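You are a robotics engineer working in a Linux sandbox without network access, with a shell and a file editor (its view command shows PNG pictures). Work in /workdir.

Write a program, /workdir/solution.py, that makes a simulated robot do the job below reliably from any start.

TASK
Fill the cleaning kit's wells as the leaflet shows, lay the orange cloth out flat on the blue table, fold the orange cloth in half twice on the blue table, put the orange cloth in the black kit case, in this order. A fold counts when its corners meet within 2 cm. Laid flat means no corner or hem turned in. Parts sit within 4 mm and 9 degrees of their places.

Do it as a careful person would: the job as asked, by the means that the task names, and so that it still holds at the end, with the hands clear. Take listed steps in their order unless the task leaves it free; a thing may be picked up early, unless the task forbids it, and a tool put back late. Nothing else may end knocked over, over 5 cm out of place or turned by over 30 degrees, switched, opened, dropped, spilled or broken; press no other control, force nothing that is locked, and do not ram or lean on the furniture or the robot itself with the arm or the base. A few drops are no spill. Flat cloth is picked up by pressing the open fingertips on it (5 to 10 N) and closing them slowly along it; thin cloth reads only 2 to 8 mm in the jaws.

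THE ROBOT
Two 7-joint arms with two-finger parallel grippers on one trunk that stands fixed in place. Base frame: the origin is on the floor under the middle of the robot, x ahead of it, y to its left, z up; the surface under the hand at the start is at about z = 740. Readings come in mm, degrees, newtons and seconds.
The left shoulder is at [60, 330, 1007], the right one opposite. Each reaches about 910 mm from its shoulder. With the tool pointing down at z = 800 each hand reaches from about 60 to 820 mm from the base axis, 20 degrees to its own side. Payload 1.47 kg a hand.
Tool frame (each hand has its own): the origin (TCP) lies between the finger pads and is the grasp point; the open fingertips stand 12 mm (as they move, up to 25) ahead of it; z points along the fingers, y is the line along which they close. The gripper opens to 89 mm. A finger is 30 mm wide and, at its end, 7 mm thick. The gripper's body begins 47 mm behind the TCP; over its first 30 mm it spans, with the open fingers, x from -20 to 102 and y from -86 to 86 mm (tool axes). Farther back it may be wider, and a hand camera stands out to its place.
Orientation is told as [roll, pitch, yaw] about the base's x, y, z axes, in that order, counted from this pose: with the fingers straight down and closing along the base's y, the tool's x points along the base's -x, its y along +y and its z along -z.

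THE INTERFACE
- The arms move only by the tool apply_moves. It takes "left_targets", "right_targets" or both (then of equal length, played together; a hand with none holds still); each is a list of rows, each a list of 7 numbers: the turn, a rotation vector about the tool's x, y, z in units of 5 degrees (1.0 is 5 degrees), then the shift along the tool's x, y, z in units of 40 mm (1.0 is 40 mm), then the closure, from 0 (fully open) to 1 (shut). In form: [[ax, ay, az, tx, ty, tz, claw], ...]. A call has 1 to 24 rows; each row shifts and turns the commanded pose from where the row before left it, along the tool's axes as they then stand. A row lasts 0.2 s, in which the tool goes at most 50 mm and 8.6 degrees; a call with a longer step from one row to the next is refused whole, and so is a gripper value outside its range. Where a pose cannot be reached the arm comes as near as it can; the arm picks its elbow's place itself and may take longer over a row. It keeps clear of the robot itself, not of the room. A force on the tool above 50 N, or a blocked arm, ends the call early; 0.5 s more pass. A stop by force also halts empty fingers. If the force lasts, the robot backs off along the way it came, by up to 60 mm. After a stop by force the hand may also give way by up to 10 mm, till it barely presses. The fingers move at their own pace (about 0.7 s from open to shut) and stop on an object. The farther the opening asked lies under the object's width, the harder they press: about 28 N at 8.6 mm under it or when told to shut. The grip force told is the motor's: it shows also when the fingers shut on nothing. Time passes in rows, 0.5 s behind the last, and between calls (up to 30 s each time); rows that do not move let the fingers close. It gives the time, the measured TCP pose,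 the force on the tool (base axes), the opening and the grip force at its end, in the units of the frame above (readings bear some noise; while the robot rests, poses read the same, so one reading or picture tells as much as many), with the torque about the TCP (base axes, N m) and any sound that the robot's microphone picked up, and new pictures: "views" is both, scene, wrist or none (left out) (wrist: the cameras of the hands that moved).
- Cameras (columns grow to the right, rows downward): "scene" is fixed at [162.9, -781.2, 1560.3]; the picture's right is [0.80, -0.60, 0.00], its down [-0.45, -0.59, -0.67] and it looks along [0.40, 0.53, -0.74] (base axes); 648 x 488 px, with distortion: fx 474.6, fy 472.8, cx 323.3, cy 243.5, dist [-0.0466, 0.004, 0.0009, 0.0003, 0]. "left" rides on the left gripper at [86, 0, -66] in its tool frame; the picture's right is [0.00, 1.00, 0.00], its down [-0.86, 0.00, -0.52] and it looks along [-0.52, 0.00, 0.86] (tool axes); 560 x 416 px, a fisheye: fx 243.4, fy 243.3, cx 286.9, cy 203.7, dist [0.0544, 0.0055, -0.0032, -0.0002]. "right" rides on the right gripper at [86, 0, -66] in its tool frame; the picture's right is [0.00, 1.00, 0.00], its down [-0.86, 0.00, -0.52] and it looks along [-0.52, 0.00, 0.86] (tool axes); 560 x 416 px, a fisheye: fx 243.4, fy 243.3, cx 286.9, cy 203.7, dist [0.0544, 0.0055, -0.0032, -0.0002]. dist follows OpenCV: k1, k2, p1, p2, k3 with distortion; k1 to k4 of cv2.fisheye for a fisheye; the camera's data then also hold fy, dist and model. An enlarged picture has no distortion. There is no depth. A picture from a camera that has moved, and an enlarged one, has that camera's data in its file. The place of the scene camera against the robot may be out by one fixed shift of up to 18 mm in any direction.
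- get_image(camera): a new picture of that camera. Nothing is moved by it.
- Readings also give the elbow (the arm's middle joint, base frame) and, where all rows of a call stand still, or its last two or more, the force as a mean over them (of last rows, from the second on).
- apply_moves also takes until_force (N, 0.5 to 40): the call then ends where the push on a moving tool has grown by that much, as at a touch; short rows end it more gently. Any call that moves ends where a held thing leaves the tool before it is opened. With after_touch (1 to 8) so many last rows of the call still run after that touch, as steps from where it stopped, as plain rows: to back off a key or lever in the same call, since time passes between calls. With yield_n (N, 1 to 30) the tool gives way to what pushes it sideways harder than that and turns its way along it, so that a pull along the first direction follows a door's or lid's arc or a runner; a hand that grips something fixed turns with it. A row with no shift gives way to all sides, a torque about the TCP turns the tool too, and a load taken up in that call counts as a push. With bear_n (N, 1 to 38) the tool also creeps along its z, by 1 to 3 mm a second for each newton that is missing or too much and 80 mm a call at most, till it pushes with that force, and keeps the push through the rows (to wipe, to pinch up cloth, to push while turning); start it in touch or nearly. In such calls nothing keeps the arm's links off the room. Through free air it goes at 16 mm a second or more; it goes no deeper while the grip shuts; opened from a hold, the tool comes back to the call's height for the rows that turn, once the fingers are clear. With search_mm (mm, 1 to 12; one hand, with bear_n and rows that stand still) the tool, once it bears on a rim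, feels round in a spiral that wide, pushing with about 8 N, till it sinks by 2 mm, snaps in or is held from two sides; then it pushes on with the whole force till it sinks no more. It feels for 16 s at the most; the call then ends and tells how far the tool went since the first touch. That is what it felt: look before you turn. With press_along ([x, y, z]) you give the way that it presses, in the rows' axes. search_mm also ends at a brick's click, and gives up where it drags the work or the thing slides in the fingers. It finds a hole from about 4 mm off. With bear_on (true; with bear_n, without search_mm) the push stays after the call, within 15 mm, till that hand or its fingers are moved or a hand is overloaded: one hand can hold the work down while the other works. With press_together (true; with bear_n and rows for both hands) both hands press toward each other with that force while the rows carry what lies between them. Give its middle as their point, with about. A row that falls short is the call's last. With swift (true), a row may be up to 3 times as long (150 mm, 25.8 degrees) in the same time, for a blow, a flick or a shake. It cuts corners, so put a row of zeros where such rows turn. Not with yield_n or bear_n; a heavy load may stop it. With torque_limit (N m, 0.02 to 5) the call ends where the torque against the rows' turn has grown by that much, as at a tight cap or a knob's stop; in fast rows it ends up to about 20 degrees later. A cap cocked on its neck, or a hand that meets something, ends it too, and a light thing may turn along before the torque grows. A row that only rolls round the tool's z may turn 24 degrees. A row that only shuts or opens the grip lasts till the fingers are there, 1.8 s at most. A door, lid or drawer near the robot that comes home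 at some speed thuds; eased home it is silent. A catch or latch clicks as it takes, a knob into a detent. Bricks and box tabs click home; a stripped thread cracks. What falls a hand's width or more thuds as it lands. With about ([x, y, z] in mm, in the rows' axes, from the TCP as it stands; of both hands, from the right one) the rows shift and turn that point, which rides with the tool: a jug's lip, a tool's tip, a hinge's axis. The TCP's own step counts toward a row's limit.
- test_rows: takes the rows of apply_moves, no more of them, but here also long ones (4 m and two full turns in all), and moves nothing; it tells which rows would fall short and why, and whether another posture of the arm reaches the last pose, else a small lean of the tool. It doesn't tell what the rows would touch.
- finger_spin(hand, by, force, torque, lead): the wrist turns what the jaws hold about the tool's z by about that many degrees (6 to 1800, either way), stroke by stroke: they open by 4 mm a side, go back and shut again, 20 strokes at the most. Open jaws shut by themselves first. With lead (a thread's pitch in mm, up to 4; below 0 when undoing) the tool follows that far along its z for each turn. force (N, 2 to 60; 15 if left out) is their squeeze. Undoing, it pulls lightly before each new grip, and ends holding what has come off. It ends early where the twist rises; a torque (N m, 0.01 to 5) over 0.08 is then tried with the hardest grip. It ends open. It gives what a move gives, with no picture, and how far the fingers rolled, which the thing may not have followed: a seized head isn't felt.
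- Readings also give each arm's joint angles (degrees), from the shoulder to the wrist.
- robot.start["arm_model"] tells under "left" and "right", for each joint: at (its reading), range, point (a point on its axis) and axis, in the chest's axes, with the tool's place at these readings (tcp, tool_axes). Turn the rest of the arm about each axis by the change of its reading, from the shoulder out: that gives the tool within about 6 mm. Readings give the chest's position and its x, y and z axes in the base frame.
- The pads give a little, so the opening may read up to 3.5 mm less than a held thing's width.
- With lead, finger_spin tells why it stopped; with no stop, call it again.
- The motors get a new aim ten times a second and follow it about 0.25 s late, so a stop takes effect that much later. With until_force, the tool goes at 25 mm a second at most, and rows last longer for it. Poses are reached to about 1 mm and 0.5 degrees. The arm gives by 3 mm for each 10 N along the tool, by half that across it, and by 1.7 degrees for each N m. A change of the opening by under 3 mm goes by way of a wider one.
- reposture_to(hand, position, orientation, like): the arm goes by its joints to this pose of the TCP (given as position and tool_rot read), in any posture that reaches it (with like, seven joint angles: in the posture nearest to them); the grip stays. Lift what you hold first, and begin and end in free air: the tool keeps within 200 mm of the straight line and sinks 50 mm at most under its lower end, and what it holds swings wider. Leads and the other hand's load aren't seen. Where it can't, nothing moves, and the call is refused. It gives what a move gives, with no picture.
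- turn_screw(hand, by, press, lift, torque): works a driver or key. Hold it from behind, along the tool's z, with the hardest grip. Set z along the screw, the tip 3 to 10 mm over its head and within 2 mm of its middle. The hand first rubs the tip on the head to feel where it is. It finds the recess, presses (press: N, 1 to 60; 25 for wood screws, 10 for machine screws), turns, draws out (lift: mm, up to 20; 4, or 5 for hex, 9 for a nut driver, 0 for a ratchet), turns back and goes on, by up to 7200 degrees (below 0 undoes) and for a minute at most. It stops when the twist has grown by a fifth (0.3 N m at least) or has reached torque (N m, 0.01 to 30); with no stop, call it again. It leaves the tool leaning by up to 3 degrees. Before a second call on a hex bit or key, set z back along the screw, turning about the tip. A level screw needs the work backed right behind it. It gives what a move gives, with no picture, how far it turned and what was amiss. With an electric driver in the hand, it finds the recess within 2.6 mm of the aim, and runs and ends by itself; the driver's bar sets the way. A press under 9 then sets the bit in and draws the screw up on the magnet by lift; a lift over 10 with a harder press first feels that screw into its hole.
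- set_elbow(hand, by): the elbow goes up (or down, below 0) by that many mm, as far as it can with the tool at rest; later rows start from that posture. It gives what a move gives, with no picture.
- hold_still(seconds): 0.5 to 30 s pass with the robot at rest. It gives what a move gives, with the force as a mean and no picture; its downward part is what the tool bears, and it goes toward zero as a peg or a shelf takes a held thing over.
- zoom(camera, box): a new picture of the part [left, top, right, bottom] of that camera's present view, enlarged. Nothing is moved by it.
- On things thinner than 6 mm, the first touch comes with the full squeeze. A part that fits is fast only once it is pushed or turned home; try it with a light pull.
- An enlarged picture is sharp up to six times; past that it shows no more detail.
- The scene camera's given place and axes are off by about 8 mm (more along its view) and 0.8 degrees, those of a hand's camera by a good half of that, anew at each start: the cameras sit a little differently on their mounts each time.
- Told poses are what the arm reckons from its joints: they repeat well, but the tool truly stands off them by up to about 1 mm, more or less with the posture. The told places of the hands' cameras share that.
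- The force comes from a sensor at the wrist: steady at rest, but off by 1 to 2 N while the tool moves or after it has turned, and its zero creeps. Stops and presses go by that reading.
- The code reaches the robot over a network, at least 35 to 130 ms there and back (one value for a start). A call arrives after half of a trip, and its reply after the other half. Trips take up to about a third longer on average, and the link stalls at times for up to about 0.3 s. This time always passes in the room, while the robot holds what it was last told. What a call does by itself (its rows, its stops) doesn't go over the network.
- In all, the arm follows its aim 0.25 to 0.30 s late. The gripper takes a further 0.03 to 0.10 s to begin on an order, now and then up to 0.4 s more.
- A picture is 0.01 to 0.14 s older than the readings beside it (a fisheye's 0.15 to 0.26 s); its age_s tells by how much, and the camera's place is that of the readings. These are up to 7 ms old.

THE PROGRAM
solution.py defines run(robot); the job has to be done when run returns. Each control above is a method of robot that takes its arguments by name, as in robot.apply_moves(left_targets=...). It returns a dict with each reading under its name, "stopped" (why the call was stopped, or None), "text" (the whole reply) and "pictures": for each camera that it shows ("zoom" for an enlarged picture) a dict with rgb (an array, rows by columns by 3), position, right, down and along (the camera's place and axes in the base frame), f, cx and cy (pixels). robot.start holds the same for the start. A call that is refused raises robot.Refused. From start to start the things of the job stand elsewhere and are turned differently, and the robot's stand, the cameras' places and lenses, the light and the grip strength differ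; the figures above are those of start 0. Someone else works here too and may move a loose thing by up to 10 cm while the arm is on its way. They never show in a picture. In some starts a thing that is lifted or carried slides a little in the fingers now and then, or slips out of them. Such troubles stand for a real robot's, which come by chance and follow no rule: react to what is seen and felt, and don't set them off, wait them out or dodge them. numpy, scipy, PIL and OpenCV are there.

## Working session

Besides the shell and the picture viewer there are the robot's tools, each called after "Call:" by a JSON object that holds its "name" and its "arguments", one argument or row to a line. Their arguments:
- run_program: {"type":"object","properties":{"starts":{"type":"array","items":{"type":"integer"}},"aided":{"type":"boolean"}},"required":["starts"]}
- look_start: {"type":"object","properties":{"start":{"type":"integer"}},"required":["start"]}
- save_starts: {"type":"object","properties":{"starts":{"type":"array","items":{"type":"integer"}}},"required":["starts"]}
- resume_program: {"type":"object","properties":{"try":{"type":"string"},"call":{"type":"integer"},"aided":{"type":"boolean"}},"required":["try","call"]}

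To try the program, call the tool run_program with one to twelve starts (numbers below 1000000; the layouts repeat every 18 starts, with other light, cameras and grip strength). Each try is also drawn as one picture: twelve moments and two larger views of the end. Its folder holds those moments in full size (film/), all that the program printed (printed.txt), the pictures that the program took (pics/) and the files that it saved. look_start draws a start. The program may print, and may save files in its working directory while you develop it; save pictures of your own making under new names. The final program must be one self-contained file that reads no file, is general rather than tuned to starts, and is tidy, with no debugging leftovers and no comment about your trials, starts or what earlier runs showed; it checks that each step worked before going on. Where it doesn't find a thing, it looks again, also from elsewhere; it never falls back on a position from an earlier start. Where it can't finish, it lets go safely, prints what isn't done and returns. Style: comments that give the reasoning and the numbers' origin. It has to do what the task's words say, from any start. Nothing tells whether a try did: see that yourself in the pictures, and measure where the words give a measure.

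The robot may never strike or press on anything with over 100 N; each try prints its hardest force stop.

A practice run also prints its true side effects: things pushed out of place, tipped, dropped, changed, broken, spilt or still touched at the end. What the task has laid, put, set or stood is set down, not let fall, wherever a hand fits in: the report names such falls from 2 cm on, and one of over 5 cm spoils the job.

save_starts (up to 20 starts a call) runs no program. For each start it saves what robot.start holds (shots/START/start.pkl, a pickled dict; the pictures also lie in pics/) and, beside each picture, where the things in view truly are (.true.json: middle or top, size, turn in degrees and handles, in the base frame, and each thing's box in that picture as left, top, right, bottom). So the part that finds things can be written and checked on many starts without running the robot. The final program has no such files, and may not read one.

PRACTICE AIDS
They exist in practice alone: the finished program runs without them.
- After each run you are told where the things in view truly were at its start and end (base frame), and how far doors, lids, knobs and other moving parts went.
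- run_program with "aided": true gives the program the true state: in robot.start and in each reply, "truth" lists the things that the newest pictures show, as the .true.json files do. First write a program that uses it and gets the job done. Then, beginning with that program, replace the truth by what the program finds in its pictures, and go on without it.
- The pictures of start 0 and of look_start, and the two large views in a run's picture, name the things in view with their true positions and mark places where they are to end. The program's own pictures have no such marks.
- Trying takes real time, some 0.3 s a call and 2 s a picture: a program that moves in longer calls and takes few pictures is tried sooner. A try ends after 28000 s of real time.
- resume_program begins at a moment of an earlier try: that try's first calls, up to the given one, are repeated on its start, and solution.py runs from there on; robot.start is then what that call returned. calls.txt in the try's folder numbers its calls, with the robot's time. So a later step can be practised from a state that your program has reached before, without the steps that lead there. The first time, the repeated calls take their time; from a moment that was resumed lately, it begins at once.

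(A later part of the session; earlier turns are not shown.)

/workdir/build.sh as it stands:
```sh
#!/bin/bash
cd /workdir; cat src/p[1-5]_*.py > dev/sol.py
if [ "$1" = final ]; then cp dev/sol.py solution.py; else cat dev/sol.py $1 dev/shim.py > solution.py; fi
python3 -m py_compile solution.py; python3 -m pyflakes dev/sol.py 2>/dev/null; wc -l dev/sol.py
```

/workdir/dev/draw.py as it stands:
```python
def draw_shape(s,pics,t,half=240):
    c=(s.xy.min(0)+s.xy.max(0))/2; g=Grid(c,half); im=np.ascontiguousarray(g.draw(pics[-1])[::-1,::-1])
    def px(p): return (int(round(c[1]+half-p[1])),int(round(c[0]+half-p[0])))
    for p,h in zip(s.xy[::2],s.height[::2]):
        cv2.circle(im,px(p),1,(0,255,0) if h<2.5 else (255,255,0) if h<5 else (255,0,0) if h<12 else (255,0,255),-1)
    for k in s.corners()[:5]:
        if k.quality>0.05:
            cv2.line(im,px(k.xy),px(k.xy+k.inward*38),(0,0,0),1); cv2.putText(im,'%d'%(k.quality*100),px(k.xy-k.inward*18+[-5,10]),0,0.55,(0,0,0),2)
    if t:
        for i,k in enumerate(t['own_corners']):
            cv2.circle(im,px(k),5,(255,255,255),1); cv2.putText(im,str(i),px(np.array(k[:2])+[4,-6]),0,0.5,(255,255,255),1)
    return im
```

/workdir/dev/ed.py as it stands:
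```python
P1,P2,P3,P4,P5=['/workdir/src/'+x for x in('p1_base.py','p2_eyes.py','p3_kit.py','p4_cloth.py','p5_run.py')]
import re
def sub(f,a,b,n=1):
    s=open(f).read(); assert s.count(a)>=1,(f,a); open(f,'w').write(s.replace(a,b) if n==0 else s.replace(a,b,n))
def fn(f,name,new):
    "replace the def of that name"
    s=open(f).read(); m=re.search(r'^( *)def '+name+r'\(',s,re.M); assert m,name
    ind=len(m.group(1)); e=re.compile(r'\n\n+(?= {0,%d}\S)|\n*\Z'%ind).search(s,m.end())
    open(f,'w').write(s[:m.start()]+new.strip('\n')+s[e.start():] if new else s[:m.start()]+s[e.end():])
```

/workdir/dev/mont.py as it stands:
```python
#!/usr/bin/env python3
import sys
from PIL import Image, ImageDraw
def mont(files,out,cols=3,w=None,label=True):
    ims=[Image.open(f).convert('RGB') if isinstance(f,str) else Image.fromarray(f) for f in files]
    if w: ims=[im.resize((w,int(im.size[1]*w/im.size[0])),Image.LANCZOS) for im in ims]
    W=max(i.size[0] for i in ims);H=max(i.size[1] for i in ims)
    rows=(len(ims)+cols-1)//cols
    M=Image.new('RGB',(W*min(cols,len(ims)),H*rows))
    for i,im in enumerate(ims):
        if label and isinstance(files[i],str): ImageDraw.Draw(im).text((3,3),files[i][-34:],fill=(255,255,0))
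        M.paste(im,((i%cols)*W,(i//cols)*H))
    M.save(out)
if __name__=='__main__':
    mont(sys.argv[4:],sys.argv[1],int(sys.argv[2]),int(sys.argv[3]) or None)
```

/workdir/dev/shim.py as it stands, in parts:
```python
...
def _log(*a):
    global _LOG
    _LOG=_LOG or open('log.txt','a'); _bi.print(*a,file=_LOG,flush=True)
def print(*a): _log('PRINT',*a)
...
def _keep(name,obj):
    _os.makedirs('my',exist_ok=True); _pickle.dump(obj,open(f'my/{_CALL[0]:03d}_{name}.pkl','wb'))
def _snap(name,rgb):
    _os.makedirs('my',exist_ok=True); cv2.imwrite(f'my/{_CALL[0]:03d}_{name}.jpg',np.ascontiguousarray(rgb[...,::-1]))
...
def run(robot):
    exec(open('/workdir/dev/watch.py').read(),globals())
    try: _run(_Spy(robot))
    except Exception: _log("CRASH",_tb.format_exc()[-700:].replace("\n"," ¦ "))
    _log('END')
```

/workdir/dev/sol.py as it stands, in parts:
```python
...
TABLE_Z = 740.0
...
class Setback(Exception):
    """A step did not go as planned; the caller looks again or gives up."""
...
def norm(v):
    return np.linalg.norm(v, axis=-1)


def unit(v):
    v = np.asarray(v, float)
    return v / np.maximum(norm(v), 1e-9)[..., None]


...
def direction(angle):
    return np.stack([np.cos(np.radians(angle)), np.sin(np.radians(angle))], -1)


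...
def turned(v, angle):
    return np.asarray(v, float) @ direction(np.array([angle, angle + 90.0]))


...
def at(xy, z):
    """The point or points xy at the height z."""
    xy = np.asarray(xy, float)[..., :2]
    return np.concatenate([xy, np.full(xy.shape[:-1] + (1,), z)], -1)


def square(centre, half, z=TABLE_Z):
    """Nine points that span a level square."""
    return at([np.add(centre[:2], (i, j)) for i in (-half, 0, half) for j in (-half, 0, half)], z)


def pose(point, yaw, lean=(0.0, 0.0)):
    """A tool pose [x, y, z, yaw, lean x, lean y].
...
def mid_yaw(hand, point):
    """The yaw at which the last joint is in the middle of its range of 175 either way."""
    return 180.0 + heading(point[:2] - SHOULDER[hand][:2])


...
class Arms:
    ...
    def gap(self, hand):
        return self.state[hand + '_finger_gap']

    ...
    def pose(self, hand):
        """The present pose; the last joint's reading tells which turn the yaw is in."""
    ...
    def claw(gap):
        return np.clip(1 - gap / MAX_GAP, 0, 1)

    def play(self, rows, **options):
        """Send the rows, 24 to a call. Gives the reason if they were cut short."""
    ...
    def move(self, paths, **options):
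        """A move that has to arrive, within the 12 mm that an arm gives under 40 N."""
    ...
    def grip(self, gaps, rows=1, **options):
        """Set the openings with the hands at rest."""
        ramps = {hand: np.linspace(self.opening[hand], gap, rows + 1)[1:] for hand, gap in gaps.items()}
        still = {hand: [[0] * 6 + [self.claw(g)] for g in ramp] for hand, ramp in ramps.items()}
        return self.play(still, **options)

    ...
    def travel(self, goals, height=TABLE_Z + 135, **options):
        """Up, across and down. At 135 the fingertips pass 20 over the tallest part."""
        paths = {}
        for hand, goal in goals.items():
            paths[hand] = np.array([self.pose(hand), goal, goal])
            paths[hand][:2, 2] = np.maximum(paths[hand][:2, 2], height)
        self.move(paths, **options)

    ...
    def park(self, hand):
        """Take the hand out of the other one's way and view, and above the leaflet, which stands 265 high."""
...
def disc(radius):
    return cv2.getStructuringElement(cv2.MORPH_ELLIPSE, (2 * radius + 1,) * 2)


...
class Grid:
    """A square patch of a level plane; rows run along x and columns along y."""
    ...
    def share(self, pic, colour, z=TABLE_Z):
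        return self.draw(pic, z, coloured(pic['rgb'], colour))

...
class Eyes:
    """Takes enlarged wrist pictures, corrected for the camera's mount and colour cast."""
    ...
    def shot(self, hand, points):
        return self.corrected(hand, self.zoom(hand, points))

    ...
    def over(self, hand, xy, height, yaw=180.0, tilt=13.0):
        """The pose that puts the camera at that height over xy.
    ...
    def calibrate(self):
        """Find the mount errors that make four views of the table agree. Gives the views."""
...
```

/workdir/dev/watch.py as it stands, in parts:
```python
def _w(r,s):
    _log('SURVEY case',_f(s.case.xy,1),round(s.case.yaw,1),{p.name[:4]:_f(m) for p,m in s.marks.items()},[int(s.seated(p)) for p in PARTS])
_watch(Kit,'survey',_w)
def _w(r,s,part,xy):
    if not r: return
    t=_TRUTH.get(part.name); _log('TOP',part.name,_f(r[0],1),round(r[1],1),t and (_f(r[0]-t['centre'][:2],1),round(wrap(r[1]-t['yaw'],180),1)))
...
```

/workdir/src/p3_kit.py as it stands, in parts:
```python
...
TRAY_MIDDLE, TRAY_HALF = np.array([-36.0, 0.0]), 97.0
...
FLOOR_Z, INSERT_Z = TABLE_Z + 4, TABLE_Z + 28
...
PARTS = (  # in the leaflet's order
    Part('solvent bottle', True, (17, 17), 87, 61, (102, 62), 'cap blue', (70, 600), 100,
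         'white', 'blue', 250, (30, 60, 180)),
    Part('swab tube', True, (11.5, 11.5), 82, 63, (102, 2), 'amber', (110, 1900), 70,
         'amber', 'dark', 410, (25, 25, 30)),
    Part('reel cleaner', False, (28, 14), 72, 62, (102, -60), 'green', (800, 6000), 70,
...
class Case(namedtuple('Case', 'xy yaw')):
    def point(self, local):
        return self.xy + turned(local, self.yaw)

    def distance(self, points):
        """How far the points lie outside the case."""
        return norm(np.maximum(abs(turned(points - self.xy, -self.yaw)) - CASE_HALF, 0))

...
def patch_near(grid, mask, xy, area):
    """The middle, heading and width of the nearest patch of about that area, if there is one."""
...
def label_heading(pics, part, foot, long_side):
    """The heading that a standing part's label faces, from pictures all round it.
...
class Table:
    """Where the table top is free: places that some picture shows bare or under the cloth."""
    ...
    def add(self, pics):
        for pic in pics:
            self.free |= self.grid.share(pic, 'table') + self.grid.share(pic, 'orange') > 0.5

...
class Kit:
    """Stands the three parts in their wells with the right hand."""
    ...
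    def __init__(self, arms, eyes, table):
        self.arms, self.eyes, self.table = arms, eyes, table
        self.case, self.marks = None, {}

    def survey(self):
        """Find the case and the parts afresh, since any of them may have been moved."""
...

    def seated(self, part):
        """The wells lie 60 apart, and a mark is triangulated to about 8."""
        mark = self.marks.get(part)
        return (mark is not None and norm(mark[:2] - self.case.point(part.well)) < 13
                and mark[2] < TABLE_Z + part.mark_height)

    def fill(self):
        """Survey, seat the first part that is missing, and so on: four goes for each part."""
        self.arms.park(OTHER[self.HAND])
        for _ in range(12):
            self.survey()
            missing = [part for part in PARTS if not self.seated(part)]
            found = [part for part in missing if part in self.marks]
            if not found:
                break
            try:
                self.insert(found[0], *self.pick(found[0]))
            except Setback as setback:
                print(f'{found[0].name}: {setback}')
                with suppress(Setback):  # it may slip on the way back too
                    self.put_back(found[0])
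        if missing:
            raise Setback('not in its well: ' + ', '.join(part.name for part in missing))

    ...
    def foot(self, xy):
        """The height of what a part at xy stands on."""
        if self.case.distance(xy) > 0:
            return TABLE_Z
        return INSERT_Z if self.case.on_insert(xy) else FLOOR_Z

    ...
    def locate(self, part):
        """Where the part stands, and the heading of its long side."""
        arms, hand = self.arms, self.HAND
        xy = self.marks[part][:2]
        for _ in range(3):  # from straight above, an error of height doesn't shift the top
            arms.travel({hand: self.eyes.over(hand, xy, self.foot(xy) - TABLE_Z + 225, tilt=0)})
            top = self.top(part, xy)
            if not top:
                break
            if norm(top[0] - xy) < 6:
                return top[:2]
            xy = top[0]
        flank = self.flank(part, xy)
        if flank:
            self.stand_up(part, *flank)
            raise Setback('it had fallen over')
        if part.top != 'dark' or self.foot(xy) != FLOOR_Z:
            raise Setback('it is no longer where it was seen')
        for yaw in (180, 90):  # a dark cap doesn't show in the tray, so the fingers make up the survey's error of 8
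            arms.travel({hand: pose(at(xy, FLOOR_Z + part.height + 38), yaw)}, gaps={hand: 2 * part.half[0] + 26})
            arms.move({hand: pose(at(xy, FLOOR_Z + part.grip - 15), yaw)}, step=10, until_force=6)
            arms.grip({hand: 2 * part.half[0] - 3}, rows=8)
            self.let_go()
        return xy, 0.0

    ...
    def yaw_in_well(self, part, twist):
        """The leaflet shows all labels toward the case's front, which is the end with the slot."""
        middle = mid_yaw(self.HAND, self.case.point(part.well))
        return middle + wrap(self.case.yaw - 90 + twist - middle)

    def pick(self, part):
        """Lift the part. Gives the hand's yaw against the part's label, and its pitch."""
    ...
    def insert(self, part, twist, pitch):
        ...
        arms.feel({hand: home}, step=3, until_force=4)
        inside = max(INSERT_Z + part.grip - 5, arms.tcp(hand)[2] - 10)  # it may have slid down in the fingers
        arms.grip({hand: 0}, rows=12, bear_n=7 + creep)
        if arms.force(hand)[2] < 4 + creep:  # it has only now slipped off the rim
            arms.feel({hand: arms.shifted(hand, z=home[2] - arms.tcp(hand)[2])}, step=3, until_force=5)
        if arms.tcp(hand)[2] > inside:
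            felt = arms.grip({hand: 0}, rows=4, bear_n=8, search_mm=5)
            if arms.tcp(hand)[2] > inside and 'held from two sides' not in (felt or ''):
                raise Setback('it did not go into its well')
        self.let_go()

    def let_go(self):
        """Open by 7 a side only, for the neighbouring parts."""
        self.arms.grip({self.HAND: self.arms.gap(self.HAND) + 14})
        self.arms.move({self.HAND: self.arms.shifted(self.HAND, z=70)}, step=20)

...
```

```bash
cd /workdir; for d in runs/061_*; do grep -h -B1 "left the tool'" $d/log.txt | sed -E 's/ J\[[^]]*\]//; s/stopped in//; s/\(right hand\): the held thing left the tool//; s/>order//' | cut -c1-200 | sed "s/^/${d:14} /"; done; echo; for b in 039 042 043 045 046 048 054 057; do echo $b $(for d in runs/${b}_*; do n=$(grep -c "PRINT \(solv\|swab\|reel\).*left the tool" $d/log.txt); [ $n -gt 0 ] && echo ${d:14}:$n; done); done
```

```text
238 73 129.9 fill>pick  r[693, -136, 921][0, 0, -58] g22.4 F[1, 0, -1]   |swab t ([693, -135, 899], -88.0, 0)
238 74 133.2 fill>insert  r[539, -346, 922][0, 0, -59] g0.0 F[0, -2, 0][0.21, 0.07, 0.0] ['heard: thud', ' row 14 ']  |swab t ([591, -272, 781], -91.0, 0)
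238 --
238 123 222.6 close_on>grip  r[500, -51, 802][0, 0, 130] g28.1 F[0, 0, 0]   |reel c ([500, -50, 776], -50.0, 1)
238 124 224.6 fill>pick  r[500, -51, 920][0, 0, 130] g0.0 F[0, 0, 0] [' row 5 ']  |reel c ([499, -49, 776], -50.0, 0)
238 --
238 145 261.6 fill>pick  r[498, -51, 919][0, 0, 130] g28.1 F[0, 0, -1]   |reel c ([498, -50, 894], -51.0, 0)
238 146 264.6 fill>insert  r[384, -247, 922][0, 0, 91] g0.0 F[0, -1, 0][0.08, -0.01, 0.0] ['heard: thud', ' row 11 ']  |reel c ([428, -170, 780], -74.0, 0)
24 69 122.4 close_on>grip  r[632, -242, 803][0, 0, -156] g22.4 F[0, 0, 0]   |swab t ([632, -242, 781], -50.0, 0)
24 70 124.4 fill>pick  r[633, -241, 922][0, 0, -156] g0.0 F[0, 0, 0] [' row 5 ']  |swab t ([632, -242, 781], -54.0, 0)
26 100 176.4 fill>pick  r[628, -321, 920][0, 0, 95] g28.1 F[0, 0, -1]   |reel c ([628, -320, 894], -85.0, 1)
26 101 180.3 fill>insert  r[329, -257, 919][0, 0, 90] g0.0 F[0, 0, 0][0.08, 0.01, 0.01] ['heard: thud', ' row 14 ']  |reel c ([392, -269, 780], -89.0, 0)
28 42 73.3 fill>pick  r[619, -241, 918][0, 0, -21] g34.1 F[0, 0, -1]   |solven ([618, -242, 901], 92.0, 0)
28 43 75.5 fill>insert  r[550, -232, 918][0, 0, -72] g0.0 F[0, 0, 0][0.06, 0.01, 0.01] ['heard: thud', ' row 8 ']  |solven ([591, -238, 784], 87.0, 0)
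28 --
28 65 119.6 fill>pick  r[590, -239, 919][0, 0, -80] g33.5 F[0, 0, -1]   |solven ([590, -239, 901], 87.0, 0)
28 66 123.4 fill>insert  r[492, -188, 920][0, 0, 168] g0.0 F[0, 0, 0][0.02, 0.07, 0.0] ['heard: thud', ' row 16 ']  |solven ([520, -202, 784], 9.0, 0)
31 71 123.5 fill>pick  r[710, -275, 918][0, 0, 110] g22.0 F[0, 0, -1]   |swab t ([710, -275, 898], -146.0, 1)
31 72 125.9 fill>insert  r[561, -324, 921][0, 0, 139] g0.0 F[0, 0, 1][-0.02, 0.03, -0.02] ['heard: thud', ' row 9 ']  |swab t ([642, -299, 781], -135.0, 0)
31 --
31 122 212.8 fill>insert  r[432, -305, 919][0, 0, 89] g27.9 F[0, 0, -1][-0.06, 0.02, 0.03]   |reel c ([431, -305, 889], -91.0, 1)
31 124 215.2 fill>insert  r[428, -393, 863][0, 0, 89] g0.0 F[0, 0, 0][-0.06, 0.04, 0.03] ['heard: thud', ' row 7 ']  |reel c ([430, -400, 787], -90.0, 53)
33 68 116.9 close_on>grip  r[661, -214, 804][0, 0, 116] g22.3 F[0, 0, 0]   |swab t ([661, -214, 781], 159.0, 0)
33 69 118.9 fill>pick  r[661, -214, 922][0, 0, 116] g0.0 F[0, 0, 0] [' row 5 ']  |swab t ([663, -215, 781], 151.0, 0)

039 10:2 2:1 7:1
042 12:2
043 2:1 7:1
045 10:1 11:1
046 10:3 2:1
048 180:2 194:1
054 200:1 207:2
057 222:1 233:1
```

```bash
cd /workdir/dev; cat > _e.py <<'EOF'
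from ed import *
sub(P3,"        self.case, self.marks = None, {}\n\n    def survey","        self.case, self.marks, self.inserted = None, {}, set()\n\n    def survey")
fn(P3,'seated','''
    def seated(self, part):
        """Whether it is still in its well. The wells lie 60 apart, and a mark is triangulated to about 8."""
        mark = self.marks.get(part)
        return (part in self.inserted and mark is not None and norm(mark[:2] - self.case.point(part.well)) < 13
                and mark[2] < TABLE_Z + part.mark_height)
''')
sub(P3,"""                raise Setback('it did not go into its well')
        self.let_go()
""","""                raise Setback('it did not go into its well')
        self.let_go()
        top = self.top(part, well, FLOOR_Z)
        if not top or norm(top[0] - self.case.point(part.well)) > 6:  # a tilt of 5 degrees
            raise Setback('it does not stand straight in its well')
        self.inserted.add(part)
""")
fn(P3,'top','''
    def top(self, part, xy, foot):
        """The patch on top of the standing part. From straight above, an error of height doesn't shift it."""
        self.arms.travel({self.HAND: self.eyes.over(self.HAND, xy, foot - TABLE_Z + 225, tilt=0)})
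        z = foot + part.height
        pic, grid = self.eyes.shot(self.HAND, square(xy, 45, z)), Grid(xy, 45, 0.3)
        mask = cv2.morphologyEx(grid.share(pic, part.top, z), cv2.MORPH_OPEN, disc(8)) > 0.5
        return patch_near(grid, mask, xy, part.top_area)
''')
sub(P3,"""        for _ in range(3):  # from straight above, an error of height doesn't shift the top
            arms.travel({hand: self.eyes.over(hand, xy, self.foot(xy) - TABLE_Z + 225, tilt=0)})
            top = self.top(part, xy)
""","""        for _ in range(3):
            top = self.top(part, xy, self.foot(xy))
""")
sub(P3,"""                break
            try:
                self.insert(found[0]""","""                break
            self.inserted.discard(found[0])
            try:
                self.insert(found[0]""")
sub('/workdir/dev/watch.py',"def _w(r,s,part,xy):","def _w(r,s,part,xy,*a):")
EOF
python3 _e.py; cd ..; cat > dev/e11.py <<'E'


def do_job(arms, to_do):
    eyes = Eyes(arms)
    pics = eyes.calibrate()
    table = Table(pics['left'] + pics['right'])
    kit = Kit(arms, eyes, table); real=kit.insert; todo={p:1 for p in PARTS}; hand='right'
    rng=np.random.default_rng(int(abs(eyes.mount['left'][0])*1e6))
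    def insert(part,twist,pitch):
        if not todo[part]: return real(part,twist,pitch)
        todo[part]-=1
        well=kit.case.point(part.well); yaw=kit.yaw_in_well(part,twist); above=eyes.over(hand,well,0,yaw,tilt=0); above[2]=kit.CARRY_Z+part.grip
        P=np.array([arms.pose(hand),above,pose(at(well,above[2]),yaw)])
        while True:
            i=rng.integers(2); q=P[i]+rng.random()*(P[i+1]-P[i])
            if kit.case.distance(q[:2])<part.half[1] and abs(turned(q[:2]-kit.case.point(TRAY_MIDDLE),-kit.case.yaw)).max()>97-part.half[1]: break
        d=at(unit((P[i+1]-P[i])[:2]),0)
        arms.move({hand:q-[*(38*d),0,0,0]})
        rows=arms.rows({hand:q+[*(26*d),0,0,0]},22,8,{})
        for r in rows[hand][1:]: r[6]=arms.claw(arms.gap(hand)+6)
        arms.play(rows); arms.grip({hand:60},rows=8); arms.grip({hand:0})
        arms.travel({hand:eyes.over(hand,kit.case.xy+(-60,100),330)},gaps={hand:89})
        _snap('drop',eyes.shot(hand,square(q[:2],130,760))['rgb']); _log('NOTE DROP',part.name[:4],_TRUTH[part.name]['v'][0][2]-740,_TRUTH[part.name]['v'][2])
        raise Setback('dropped')
    kit.insert=insert
    kit.fill(); to_do.clear()
E
cat > dev/K <<'E'
#!/bin/bash
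for d in /workdir/runs/$1_*; do echo ${d:23} $(grep -h "PRINT\|CRASH\|NOTE" $d/log.txt | grep -v ": dropped\|not done" | sed 's/PRINT//; s/NOTE//; s/; the commanded.*//; s/stopped in row [0-9]* (right hand): //; s/solvent bottle/B/g; s/swab tube/T/g; s/reel cleaner/R/g; s/the held thing left the tool/slip/; s/the force on the tool changed.*/touch/; s/it is no longer where it was seen/gone/; s/it had fallen over/stood/; s/the fingers did not close on it/noclose/' | tr '\n' ';'); done
E
chmod +x dev/K; ./build.sh dev/e11.py
```

```text
1661 dev/sol.py
```

Call:
{"name": "run_program", "arguments": {
  "starts": [0,1,3,4,5,6,8,9,11,13,15,17],
  "aided": true
}}

```text
start 0: the program ran to its end; ended at 465 s after 266 calls; force stops 0; side effects: none; picture: runs/062_start0/film.png
truly, at the start (base frame, mm): solvent bottle middle [653.0, -310.0, 784.0], turned 165.0 degrees; swab tube middle [674.0, -152.0, 781.0], turned 86.0 degrees; reel cleaner middle [671.0, -207.0, 776.0], turned -148.0 degrees; orange cloth middle [622.0, 219.0, 757.0], its own corners [[572.0, 295.0, 746.0], [615.0, 216.0, 741.0], [558.0, 186.0, 757.0], [682.0, 321.0, 741.0]], 26% lying open; blue table top [680.0, 50.0, 740.0], turned -90.0 degrees; black kit case top [490.0, -204.0, 744.0], turned -90.0 degrees; black kit case middle [490.0, -240.0, 755.0], turned -90.0 degrees
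truly, at the end (base frame, mm): solvent bottle middle [502.0, -322.0, 785.0], turned 121.0 degrees; swab tube middle [674.0, -152.0, 781.0], turned 86.0 degrees; reel cleaner middle [671.0, -207.0, 776.0], turned -148.0 degrees; orange cloth middle [622.0, 219.0, 757.0], its own corners [[572.0, 295.0, 746.0], [615.0, 216.0, 741.0], [558.0, 186.0, 757.0], [682.0, 321.0, 741.0]], 26% lying open; blue table top [680.0, 50.0, 740.0], turned -90.0 degrees; black kit case top [490.0, -204.0, 744.0], turned -90.0 degrees; black kit case middle [490.0, -240.0, 755.0], turned -90.0 degrees

start 1: the program ran to its end; ended at 492 s after 305 calls; force stops 0; side effects: none; picture: runs/062_start1/film.png
truly, at the start (base frame, mm): solvent bottle middle [537.0, -41.0, 784.0], turned 46.0 degrees; swab tube middle [670.0, -228.0, 781.0], turned -96.0 degrees; reel cleaner middle [629.0, -166.0, 776.0], turned -54.0 degrees; orange cloth middle [458.0, 291.0, 760.0], its own corners [[374.0, 351.0, 745.0], [448.0, 292.0, 741.0], [411.0, 231.0, 757.0], [523.0, 401.0, 741.0]], 26% lying open; blue table top [630.0, 50.0, 740.0], turned -90.0 degrees; black kit case top [440.0, -204.0, 744.0], turned -90.0 degrees
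truly, at the end (base frame, mm): solvent bottle middle [501.0, -343.0, 787.0], turned -86.0 degrees; swab tube middle [432.0, -321.0, 809.0], turned -102.0 degrees; reel cleaner middle [629.0, -166.0, 776.0], turned -54.0 degrees; orange cloth middle [458.0, 291.0, 760.0], its own corners [[374.0, 351.0, 745.0], [448.0, 292.0, 741.0], [411.0, 231.0, 757.0], [523.0, 401.0, 741.0]], 26% lying open; blue table top [630.0, 50.0, 740.0], turned -90.0 degrees; black kit case top [440.0, -204.0, 744.0], turned -90.0 degrees; black kit case middle [440.0, -240.0, 755.0], turned -90.0 degrees

start 3: the program ran to its end; ended at 444 s after 239 calls; force stops 0; side effects: none; picture: runs/062_start3/film.png
truly, at the start (base frame, mm): solvent bottle middle [631.0, -355.0, 784.0], turned 75.0 degrees; swab tube middle [706.0, -317.0, 781.0], turned -6.0 degrees; reel cleaner middle [725.0, -165.0, 776.0], turned 62.0 degrees; orange cloth middle [508.0, 220.0, 761.0], its own corners [[413.0, 243.0, 752.0], [482.0, 205.0, 743.0], [539.0, 124.0, 784.0], [545.0, 347.0, 741.0]], 28% lying open; blue table top [680.0, 0.0, 740.0], turned -90.0 degrees; black kit case top [490.0, -254.0, 744.0], turned -90.0 degrees
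truly, at the end (base frame, mm): solvent bottle middle [560.0, -289.0, 761.0], turned -2.0 degrees; swab tube middle [706.0, -317.0, 781.0], turned -6.0 degrees; reel cleaner middle [725.0, -165.0, 776.0], turned 62.0 degrees; orange cloth middle [508.0, 220.0, 761.0], its own corners [[413.0, 243.0, 752.0], [482.0, 205.0, 743.0], [539.0, 124.0, 784.0], [545.0, 347.0, 741.0]], 28% lying open; blue table top [680.0, 0.0, 740.0], turned -90.0 degrees; black kit case top [494.0, -254.0, 744.0], turned -91.0 degrees; black kit case middle [494.0, -290.0, 755.0], turned -91.0 degrees

start 4: the program ran to its end; ended at 441 s after 250 calls; force stops 0; side effects: none; picture: runs/062_start4/film.png
truly, at the start (base frame, mm): solvent bottle middle [627.0, 14.0, 784.0], turned 64.0 degrees; swab tube middle [694.0, -134.0, 781.0], turned -88.0 degrees; reel cleaner middle [501.0, -49.0, 776.0], turned -50.0 degrees; orange cloth middle [490.0, 271.0, 760.0], its own corners [[418.0, 324.0, 754.0], [483.0, 266.0, 741.0], [466.0, 242.0, 796.0], [532.0, 374.0, 741.0]], 28% lying open; blue table top [630.0, 50.0, 740.0], turned -90.0 degrees; black kit case top [440.0, -204.0, 744.0], turned -90.0 degrees
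truly, at the end (base frame, mm): solvent bottle middle [502.0, -343.0, 787.0], turned -89.0 degrees; swab tube middle [441.0, -341.0, 785.0], turned -79.0 degrees; reel cleaner middle [380.0, -343.0, 780.0], turned -91.0 degrees; orange cloth middle [490.0, 271.0, 760.0], its own corners [[418.0, 324.0, 754.0], [483.0, 266.0, 741.0], [466.0, 242.0, 796.0], [532.0, 374.0, 741.0]], 28% lying open; blue table top [630.0, 50.0, 740.0], turned -90.0 degrees; black kit case top [440.0, -204.0, 744.0], turned -90.0 degrees; black kit case middle [440.0, -240.0, 755.0], turned -90.0 degrees

start 5: the program ran to its end; ended at 206 s after 150 calls; force stops 0; side effects: none; picture: runs/062_start5/film.png
truly, at the start (base frame, mm): solvent bottle middle [693.0, -269.0, 784.0], turned -67.0 degrees; swab tube middle [524.0, -36.0, 781.0], turned 71.0 degrees; reel cleaner middle [626.0, -447.0, 776.0], turned 17.0 degrees; orange cloth middle [603.0, 328.0, 761.0], its own corners [[553.0, 406.0, 751.0], [573.0, 321.0, 742.0], [526.0, 288.0, 741.0], [687.0, 381.0, 741.0]], 22% lying open; blue table top [680.0, 50.0, 740.0], turned -90.0 degrees; black kit case top [490.0, -204.0, 744.0], turned -90.0 degrees
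truly, at the end (base frame, mm): solvent bottle middle [586.0, -340.0, 786.0], turned -100.0 degrees; swab tube middle [524.0, -36.0, 781.0], turned 71.0 degrees; reel cleaner middle [626.0, -447.0, 776.0], turned 17.0 degrees; orange cloth middle [603.0, 328.0, 761.0], its own corners [[553.0, 406.0, 751.0], [573.0, 321.0, 742.0], [526.0, 288.0, 741.0], [687.0, 381.0, 741.0]], 22% lying open; blue table top [680.0, 50.0, 740.0], turned -90.0 degrees; black kit case top [490.0, -204.0, 744.0], turned -90.0 degrees; black kit case middle [490.0, -240.0, 755.0], turned -90.0 degrees

start 6: the program ran to its end; ended at 628 s after 335 calls; force stops 0; side effects: kit bottle was dropped, not set down; kit case was dropped, not set down; picture: runs/062_start6/film.png
truly, at the start (base frame, mm): solvent bottle middle [772.0, -178.0, 784.0], turned -80.0 degrees; swab tube middle [632.0, -241.0, 781.0], turned -50.0 degrees; reel cleaner middle [650.0, -147.0, 776.0], turned -125.0 degrees; orange cloth middle [637.0, 254.0, 761.0], its own corners [[560.0, 306.0, 745.0], [633.0, 255.0, 741.0], [591.0, 197.0, 751.0], [675.0, 352.0, 741.0]], 26% lying open; blue table top [680.0, 50.0, 740.0], turned -90.0 degrees; black kit case top [490.0, -204.0, 744.0], turned -90.0 degrees
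truly, at the end (base frame, mm): solvent bottle middle [600.0, -374.0, 787.0], turned -79.0 degrees; swab tube middle [559.0, -343.0, 779.0], turned -53.0 degrees; reel cleaner middle [418.0, -72.0, 768.0], turned 118.0 degrees; orange cloth middle [637.0, 254.0, 761.0], its own corners [[560.0, 306.0, 745.0], [633.0, 255.0, 741.0], [591.0, 197.0, 751.0], [675.0, 352.0, 741.0]], 26% lying open; blue table top [680.0, 50.0, 740.0], turned -90.0 degrees; black kit case top [536.0, -236.0, 744.0], turned -89.0 degrees; black kit case middle [537.0, -272.0, 755.0], turned -89.0 degrees

start 8: the program ran to its end; ended at 427 s after 240 calls; force stops 0; side effects: none; picture: runs/062_start8/film.png
truly, at the start (base frame, mm): solvent bottle middle [619.0, -145.0, 784.0], turned -22.0 degrees; swab tube middle [497.0, 12.0, 781.0], turned 122.0 degrees; reel cleaner middle [627.0, -321.0, 776.0], turned -85.0 degrees; orange cloth middle [477.0, 284.0, 760.0], its own corners [[394.0, 337.0, 751.0], [457.0, 282.0, 741.0], [451.0, 176.0, 742.0], [566.0, 378.0, 741.0]], 30% lying open; blue table top [580.0, 50.0, 740.0], turned -90.0 degrees; black kit case top [390.0, -204.0, 744.0], turned -90.0 degrees; black kit case middle [390.0, -240.0, 755.0], turned -90.0 degrees; leaflet middle [783.0, -254.0, 873.0], turned -94.0 degrees
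truly, at the end (base frame, mm): solvent bottle middle [452.0, -343.0, 787.0], turned -90.0 degrees; swab tube middle [392.0, -342.0, 785.0], turned -90.0 degrees; reel cleaner middle [330.0, -343.0, 780.0], turned -88.0 degrees; orange cloth middle [477.0, 284.0, 760.0], its own corners [[394.0, 337.0, 751.0], [457.0, 282.0, 741.0], [451.0, 176.0, 742.0], [566.0, 378.0, 741.0]], 30% lying open; blue table top [580.0, 50.0, 740.0], turned -90.0 degrees; black kit case top [390.0, -204.0, 744.0], turned -90.0 degrees; black kit case middle [390.0, -240.0, 755.0], turned -90.0 degrees; leaflet middle [783.0, -254.0, 873.0], turned -94.0 degrees

start 9: the program ran to its end; ended at 209 s after 150 calls; force stops 0; side effects: none; picture: runs/062_start9/film.png
truly, at the start (base frame, mm): solvent bottle middle [554.0, -192.0, 784.0], turned -25.0 degrees; swab tube middle [607.0, -64.0, 781.0], turned 113.0 degrees; reel cleaner middle [578.0, 102.0, 776.0], turned 12.0 degrees; orange cloth middle [485.0, 337.0, 759.0], its own corners [[421.0, 406.0, 751.0], [480.0, 346.0, 741.0], [425.0, 300.0, 745.0], [563.0, 425.0, 741.0]], 27% lying open; blue table top [580.0, 150.0, 740.0], turned -90.0 degrees; black kit case top [390.0, -104.0, 744.0], turned -90.0 degrees
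truly, at the end (base frame, mm): solvent bottle middle [474.0, -242.0, 787.0], turned -96.0 degrees; swab tube middle [607.0, -64.0, 781.0], turned 113.0 degrees; reel cleaner middle [578.0, 102.0, 776.0], turned 12.0 degrees; orange cloth middle [485.0, 337.0, 759.0], its own corners [[421.0, 406.0, 751.0], [480.0, 346.0, 741.0], [425.0, 300.0, 745.0], [563.0, 425.0, 741.0]], 27% lying open; blue table top [580.0, 150.0, 740.0], turned -90.0 degrees; black kit case top [390.0, -104.0, 744.0], turned -90.0 degrees; black kit case middle [390.0, -140.0, 755.0], turned -90.0 degrees

start 11: the program ran to its end; ended at 212 s after 151 calls; force stops 0; side effects: none; picture: runs/062_start11/film.png
truly, at the start (base frame, mm): solvent bottle middle [543.0, 54.0, 784.0], turned -87.0 degrees; swab tube middle [616.0, 94.0, 781.0], turned -34.0 degrees; reel cleaner middle [638.0, -83.0, 776.0], turned -155.0 degrees; orange cloth middle [465.0, 390.0, 759.0], its own corners [[398.0, 460.0, 741.0], [461.0, 399.0, 741.0], [403.0, 354.0, 751.0], [546.0, 485.0, 741.0]], 26% lying open; blue table top [580.0, 150.0, 740.0], turned -90.0 degrees; black kit case top [407.0, -246.0, 744.0], turned 1.0 degrees; black kit case middle [444.0, -245.0, 755.0], turned 1.0 degrees
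truly, at the end (base frame, mm): solvent bottle middle [532.0, -157.0, 786.0], turned 12.0 degrees; swab tube middle [616.0, 94.0, 781.0], turned -34.0 degrees; reel cleaner middle [638.0, -83.0, 776.0], turned -155.0 degrees; orange cloth middle [465.0, 390.0, 759.0], its own corners [[398.0, 460.0, 741.0], [461.0, 399.0, 741.0], [403.0, 354.0, 751.0], [546.0, 485.0, 741.0]], 26% lying open; blue table top [580.0, 150.0, 740.0], turned -90.0 degrees; black kit case top [407.0, -246.0, 744.0], turned 1.0 degrees; black kit case middle [444.0, -245.0, 755.0], turned 1.0 degrees

start 13: the program ran to its end; ended at 503 s after 303 calls; force stops 0; side effects: none; picture: runs/062_start13/film.png
truly, at the start (base frame, mm): solvent bottle middle [734.0, -360.0, 784.0], turned -19.0 degrees; swab tube middle [709.0, -275.0, 781.0], turned -146.0 degrees; reel cleaner middle [648.0, -148.0, 776.0], turned -14.0 degrees; orange cloth middle [532.0, 209.0, 759.0], its own corners [[461.0, 274.0, 749.0], [522.0, 207.0, 743.0], [490.0, 161.0, 756.0], [592.0, 310.0, 741.0]], 27% lying open; blue table top [680.0, 0.0, 740.0], turned -90.0 degrees; black kit case top [490.0, -254.0, 744.0], turned -90.0 degrees
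truly, at the end (base frame, mm): solvent bottle middle [551.0, -393.0, 787.0], turned -90.0 degrees; swab tube middle [457.0, -385.0, 779.0], turned -97.0 degrees; reel cleaner middle [648.0, -148.0, 776.0], turned -14.0 degrees; orange cloth middle [532.0, 209.0, 759.0], its own corners [[461.0, 274.0, 749.0], [522.0, 207.0, 743.0], [490.0, 161.0, 756.0], [592.0, 310.0, 741.0]], 27% lying open; blue table top [680.0, 0.0, 740.0], turned -90.0 degrees; black kit case top [490.0, -254.0, 744.0], turned -90.0 degrees; black kit case middle [490.0, -290.0, 755.0], turned -90.0 degrees

start 15: the program ran to its end; ended at 192 s after 149 calls; force stops 0; side effects: none; picture: runs/062_start15/film.png
truly, at the start (base frame, mm): solvent bottle middle [651.0, -373.0, 784.0], turned -66.0 degrees; swab tube middle [660.0, -215.0, 781.0], turned 159.0 degrees; reel cleaner middle [512.0, -27.0, 776.0], turned 172.0 degrees; orange cloth middle [497.0, 243.0, 765.0], its own corners [[446.0, 314.0, 750.0], [461.0, 257.0, 741.0], [423.0, 211.0, 742.0], [597.0, 302.0, 741.0]], 22% lying open; blue table top [630.0, 50.0, 740.0], turned -90.0 degrees; black kit case top [440.0, -204.0, 744.0], turned -90.0 degrees
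truly, at the end (base frame, mm): solvent bottle middle [524.0, -340.0, 786.0], turned -93.0 degrees; swab tube middle [660.0, -215.0, 781.0], turned 159.0 degrees; reel cleaner middle [512.0, -27.0, 776.0], turned 172.0 degrees; orange cloth middle [497.0, 243.0, 765.0], its own corners [[446.0, 314.0, 750.0], [461.0, 257.0, 741.0], [423.0, 211.0, 742.0], [597.0, 302.0, 741.0]], 22% lying open; blue table top [630.0, 50.0, 740.0], turned -90.0 degrees; black kit case top [440.0, -204.0, 744.0], turned -90.0 degrees; black kit case middle [440.0, -240.0, 755.0], turned -90.0 degrees

start 17: the program ran to its end; ended at 759 s after 380 calls; force stops 0; side effects: none; picture: runs/062_start17/film.png
truly, at the start (base frame, mm): solvent bottle middle [636.0, -43.0, 784.0], turned 52.0 degrees; swab tube middle [583.0, -204.0, 781.0], turned 61.0 degrees; reel cleaner middle [641.0, -145.0, 776.0], turned -114.0 degrees; orange cloth middle [522.0, 184.0, 758.0], its own corners [[458.0, 257.0, 741.0], [483.0, 198.0, 741.0], [522.0, 52.0, 741.0], [607.0, 278.0, 741.0]], 34% lying open; blue table top [630.0, 0.0, 740.0], turned -90.0 degrees; black kit case top [440.0, -254.0, 744.0], turned -90.0 degrees; black kit case middle [440.0, -290.0, 755.0], turned -90.0 degrees; leaflet middle [791.0, -152.0, 873.0], turned -94.0 degrees
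truly, at the end (base frame, mm): solvent bottle middle [502.0, -392.0, 787.0], turned -91.0 degrees; swab tube middle [494.0, -305.0, 755.0], turned -61.0 degrees; reel cleaner middle [641.0, -145.0, 776.0], turned -114.0 degrees; orange cloth middle [522.0, 184.0, 758.0], its own corners [[458.0, 257.0, 741.0], [483.0, 198.0, 741.0], [522.0, 52.0, 741.0], [607.0, 278.0, 741.0]], 34% lying open; blue table top [630.0, 0.0, 740.0], turned -90.0 degrees; black kit case top [440.0, -254.0, 744.0], turned -90.0 degrees; black kit case middle [440.0, -290.0, 755.0], turned -90.0 degrees
```

```bash
cd /workdir; cp final_058.py solution.py; sed -i 's/| tr .\\n. .;.)/| uniq -c | sed -E "s,^ *1 ,,; s,^ *([0-9]+) ,\\1x," | tr "\\n" ";")/; s/d:23/d:23/' dev/K; dev/K 062; python3 dev/mont.py pics/a.png 6 290 runs/062_*/my/*drop.jpg
```

```text
0 DROP solv 45 90;2x B: noclose;6x B: touch; B: noclose;2x B: touch; giving up: not in its well: B, T, R;
1 DROP solv 71 0; DROP swab 69 0;9x T: it was moved; giving up: not in its well: T, R;
11 DROP solv 46 85;11x B: gone; giving up: not in its well: B, T, R;
13 DROP solv 73 0; DROP swab 39 90;9x T: it was moved; giving up: not in its well: T, R;
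15 DROP solv 46 76;11x B: gone; giving up: not in its well: B, T, R;
17 DROP solv 21 90; B: stood; DROP swab 15 90;8x T: it was moved; giving up: not in its well: T, R;
3 DROP solv 21 90;11x B: touch; giving up: not in its well: B, T, R;
4 DROP solv 47 0; DROP swab 69 0; DROP reel 30 68; R: touch; R: stood; all done;
5 DROP solv 46 84;11x B: gone; giving up: not in its well: B, T, R;
6 DROP solv 17 90; B: stood; DROP swab 15 90; T: stood; DROP reel 32 90; R: stood;4x T: it was moved; giving up: not in its well: T, R;
8 DROP solv 71 0; DROP swab 15 90; T: stood; DROP reel 64 0; all done;
9 DROP solv 47 71;11x B: gone; giving up: not in its well: B, T, R;
```

View /workdir/pics/a.png

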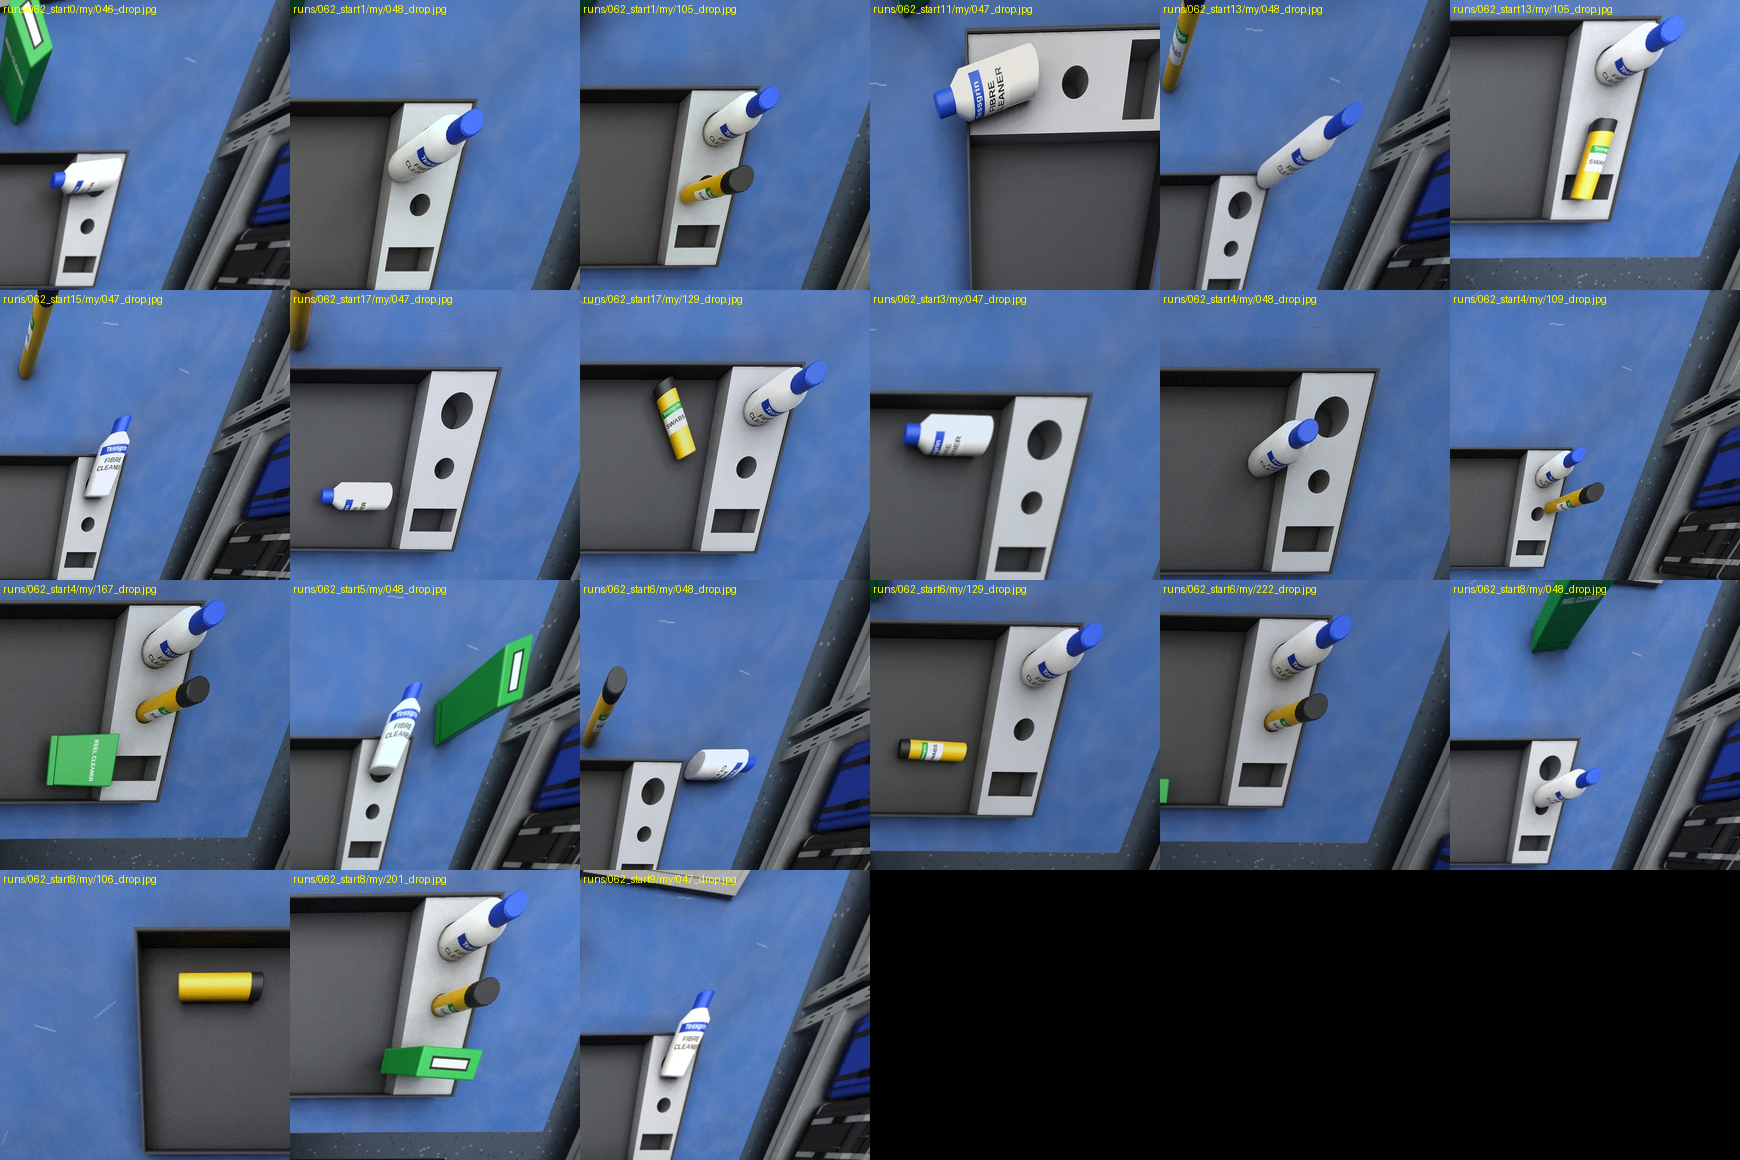

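```bash
cd /workdir; grep -n "stand_up\|close_on" runs/062_start6/log.txt | tail -12 | sed -E 's/ J\[[^]]*\]//; s/>order//' | cut -c1-260 | head -8
cat > dev/e12.py <<'E'


def do_job(arms, to_do):
    eyes = Eyes(arms)
    pics = eyes.calibrate()
    table = Table(pics['left'] + pics['right'])
    kit = Kit(arms, eyes, table); hand='right'; arms.park('left')
    rng=np.random.default_rng(int(abs(eyes.mount['left'][0])*1e6))
    def circle(part):
        if part not in kit.marks: return _log('NOTE nomark',part.name,_TRUTH[part.name]['v'])
        xy=kit.marks[part][:2]; pics=[]
        for turn in (135, 45, -45, -135):
            yaw = mid_yaw(hand, xy) + turn
            arms.travel({hand: eyes.over(hand, xy - 120 * direction(yaw), 215, yaw, tilt=0)})
            pics.append(eyes.shot(hand, np.vstack([square(xy, 80, TABLE_Z + z) for z in (0, 60)])))
        _keep('fit',(part.name,kit.marks[part],tuple(kit.case),pics,_TRUTH[part.name])); return pics
    kit.find_label=lambda part,xy,ls: label_heading(circle(part),part,at(xy,740),ls)
    for part in PARTS:
      try:
        kit.survey(); twist,pitch=kit.pick(part)
        well=kit.case.point(part.well); yaw=kit.yaw_in_well(part,twist); above=eyes.over(hand,well,0,yaw,tilt=0); above[2]=kit.CARRY_Z+part.grip
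        P=np.array([arms.pose(hand),above,pose(at(well,above[2]),yaw)])
        while True:
            i=rng.integers(2); q=P[i]+rng.random()*(P[i+1]-P[i])
            if kit.case.distance(q[:2])<part.half[1] and abs(turned(q[:2]-kit.case.point(TRAY_MIDDLE),-kit.case.yaw)).max()>97-part.half[1]: break
        d=at(unit((P[i+1]-P[i])[:2]),0)
        arms.move({hand:q-[*(38*d),0,0,0]})
        rows=arms.rows({hand:q+[*(26*d),0,0,0]},22,8,{})
        for r in rows[hand][1:]: r[6]=arms.claw(arms.gap(hand)+6)
        arms.play(rows); arms.grip({hand:60},rows=8); arms.grip({hand:0})
      except Setback as s: print(s)
    kit.survey()
    for part in PARTS: circle(part)
E
./build.sh dev/e12.py
```

```text
117:153 285.9 locate>stand_up  r[489, -203, 964][0, 0, 120] g45.1 F[4, 3, 1]  
142:185 349.7 close_on>grip  r[486, -201, 807][0, 0, 137] g22.4 F[0, 0, 0]  
165:215 410.2 close_on>grip  r[650, -147, 802][0, 0, -125] g28.0 F[0, 0, 0]   |reel c ([650, -146, 776], -125.0, 0)
184:238 450.9 stand_up>travel  r[410, -197, 836][0, -15, 88] g44.1 F[0, 2, 0]  
185:239 454.0 locate>stand_up {'until_force': 6} r[409, -197, 775][0, -15, 88] g44.1 F[0, 0, 0]  
186:240 459.6 close_on>grip  r[408, -196, 775][0, -15, 89] g30.8 F[-2, 1, 1]   |solven ([553, -343, 787], -90.0, 0) |swab t ([495, -343, 785], -90.0, 0) |reel c ([409, -177, 772], -111.0, 90) |black  ([494, -241, 755], -91.0, 0)
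187:241 465.2 locate>stand_up  r[480, -184, 875][2, 75, 122] g30.8 F[-4, -4, -6]   |solven ([614, -107, 1016], 41.0, 93) |swab t ([563, -140, 1019], 62.0, 91) |reel c ([482, -184, 857], -61.0, 3) |black  ([569, -162, 917], -45.0, 85)
188:242 466.4 locate>stand_up  r[479, -184, 823][-1, 76, 118] g30.8 F[-12, -5, 18]   |solven ([604, -101, 979], 57.0, 96) |swab t ([552, -135, 980], -169.0, 94) |reel c ([481, -183, 805], -61.0, 2) |black  ([565, -159, 880], -61.0, 88)
1661 dev/sol.py
```

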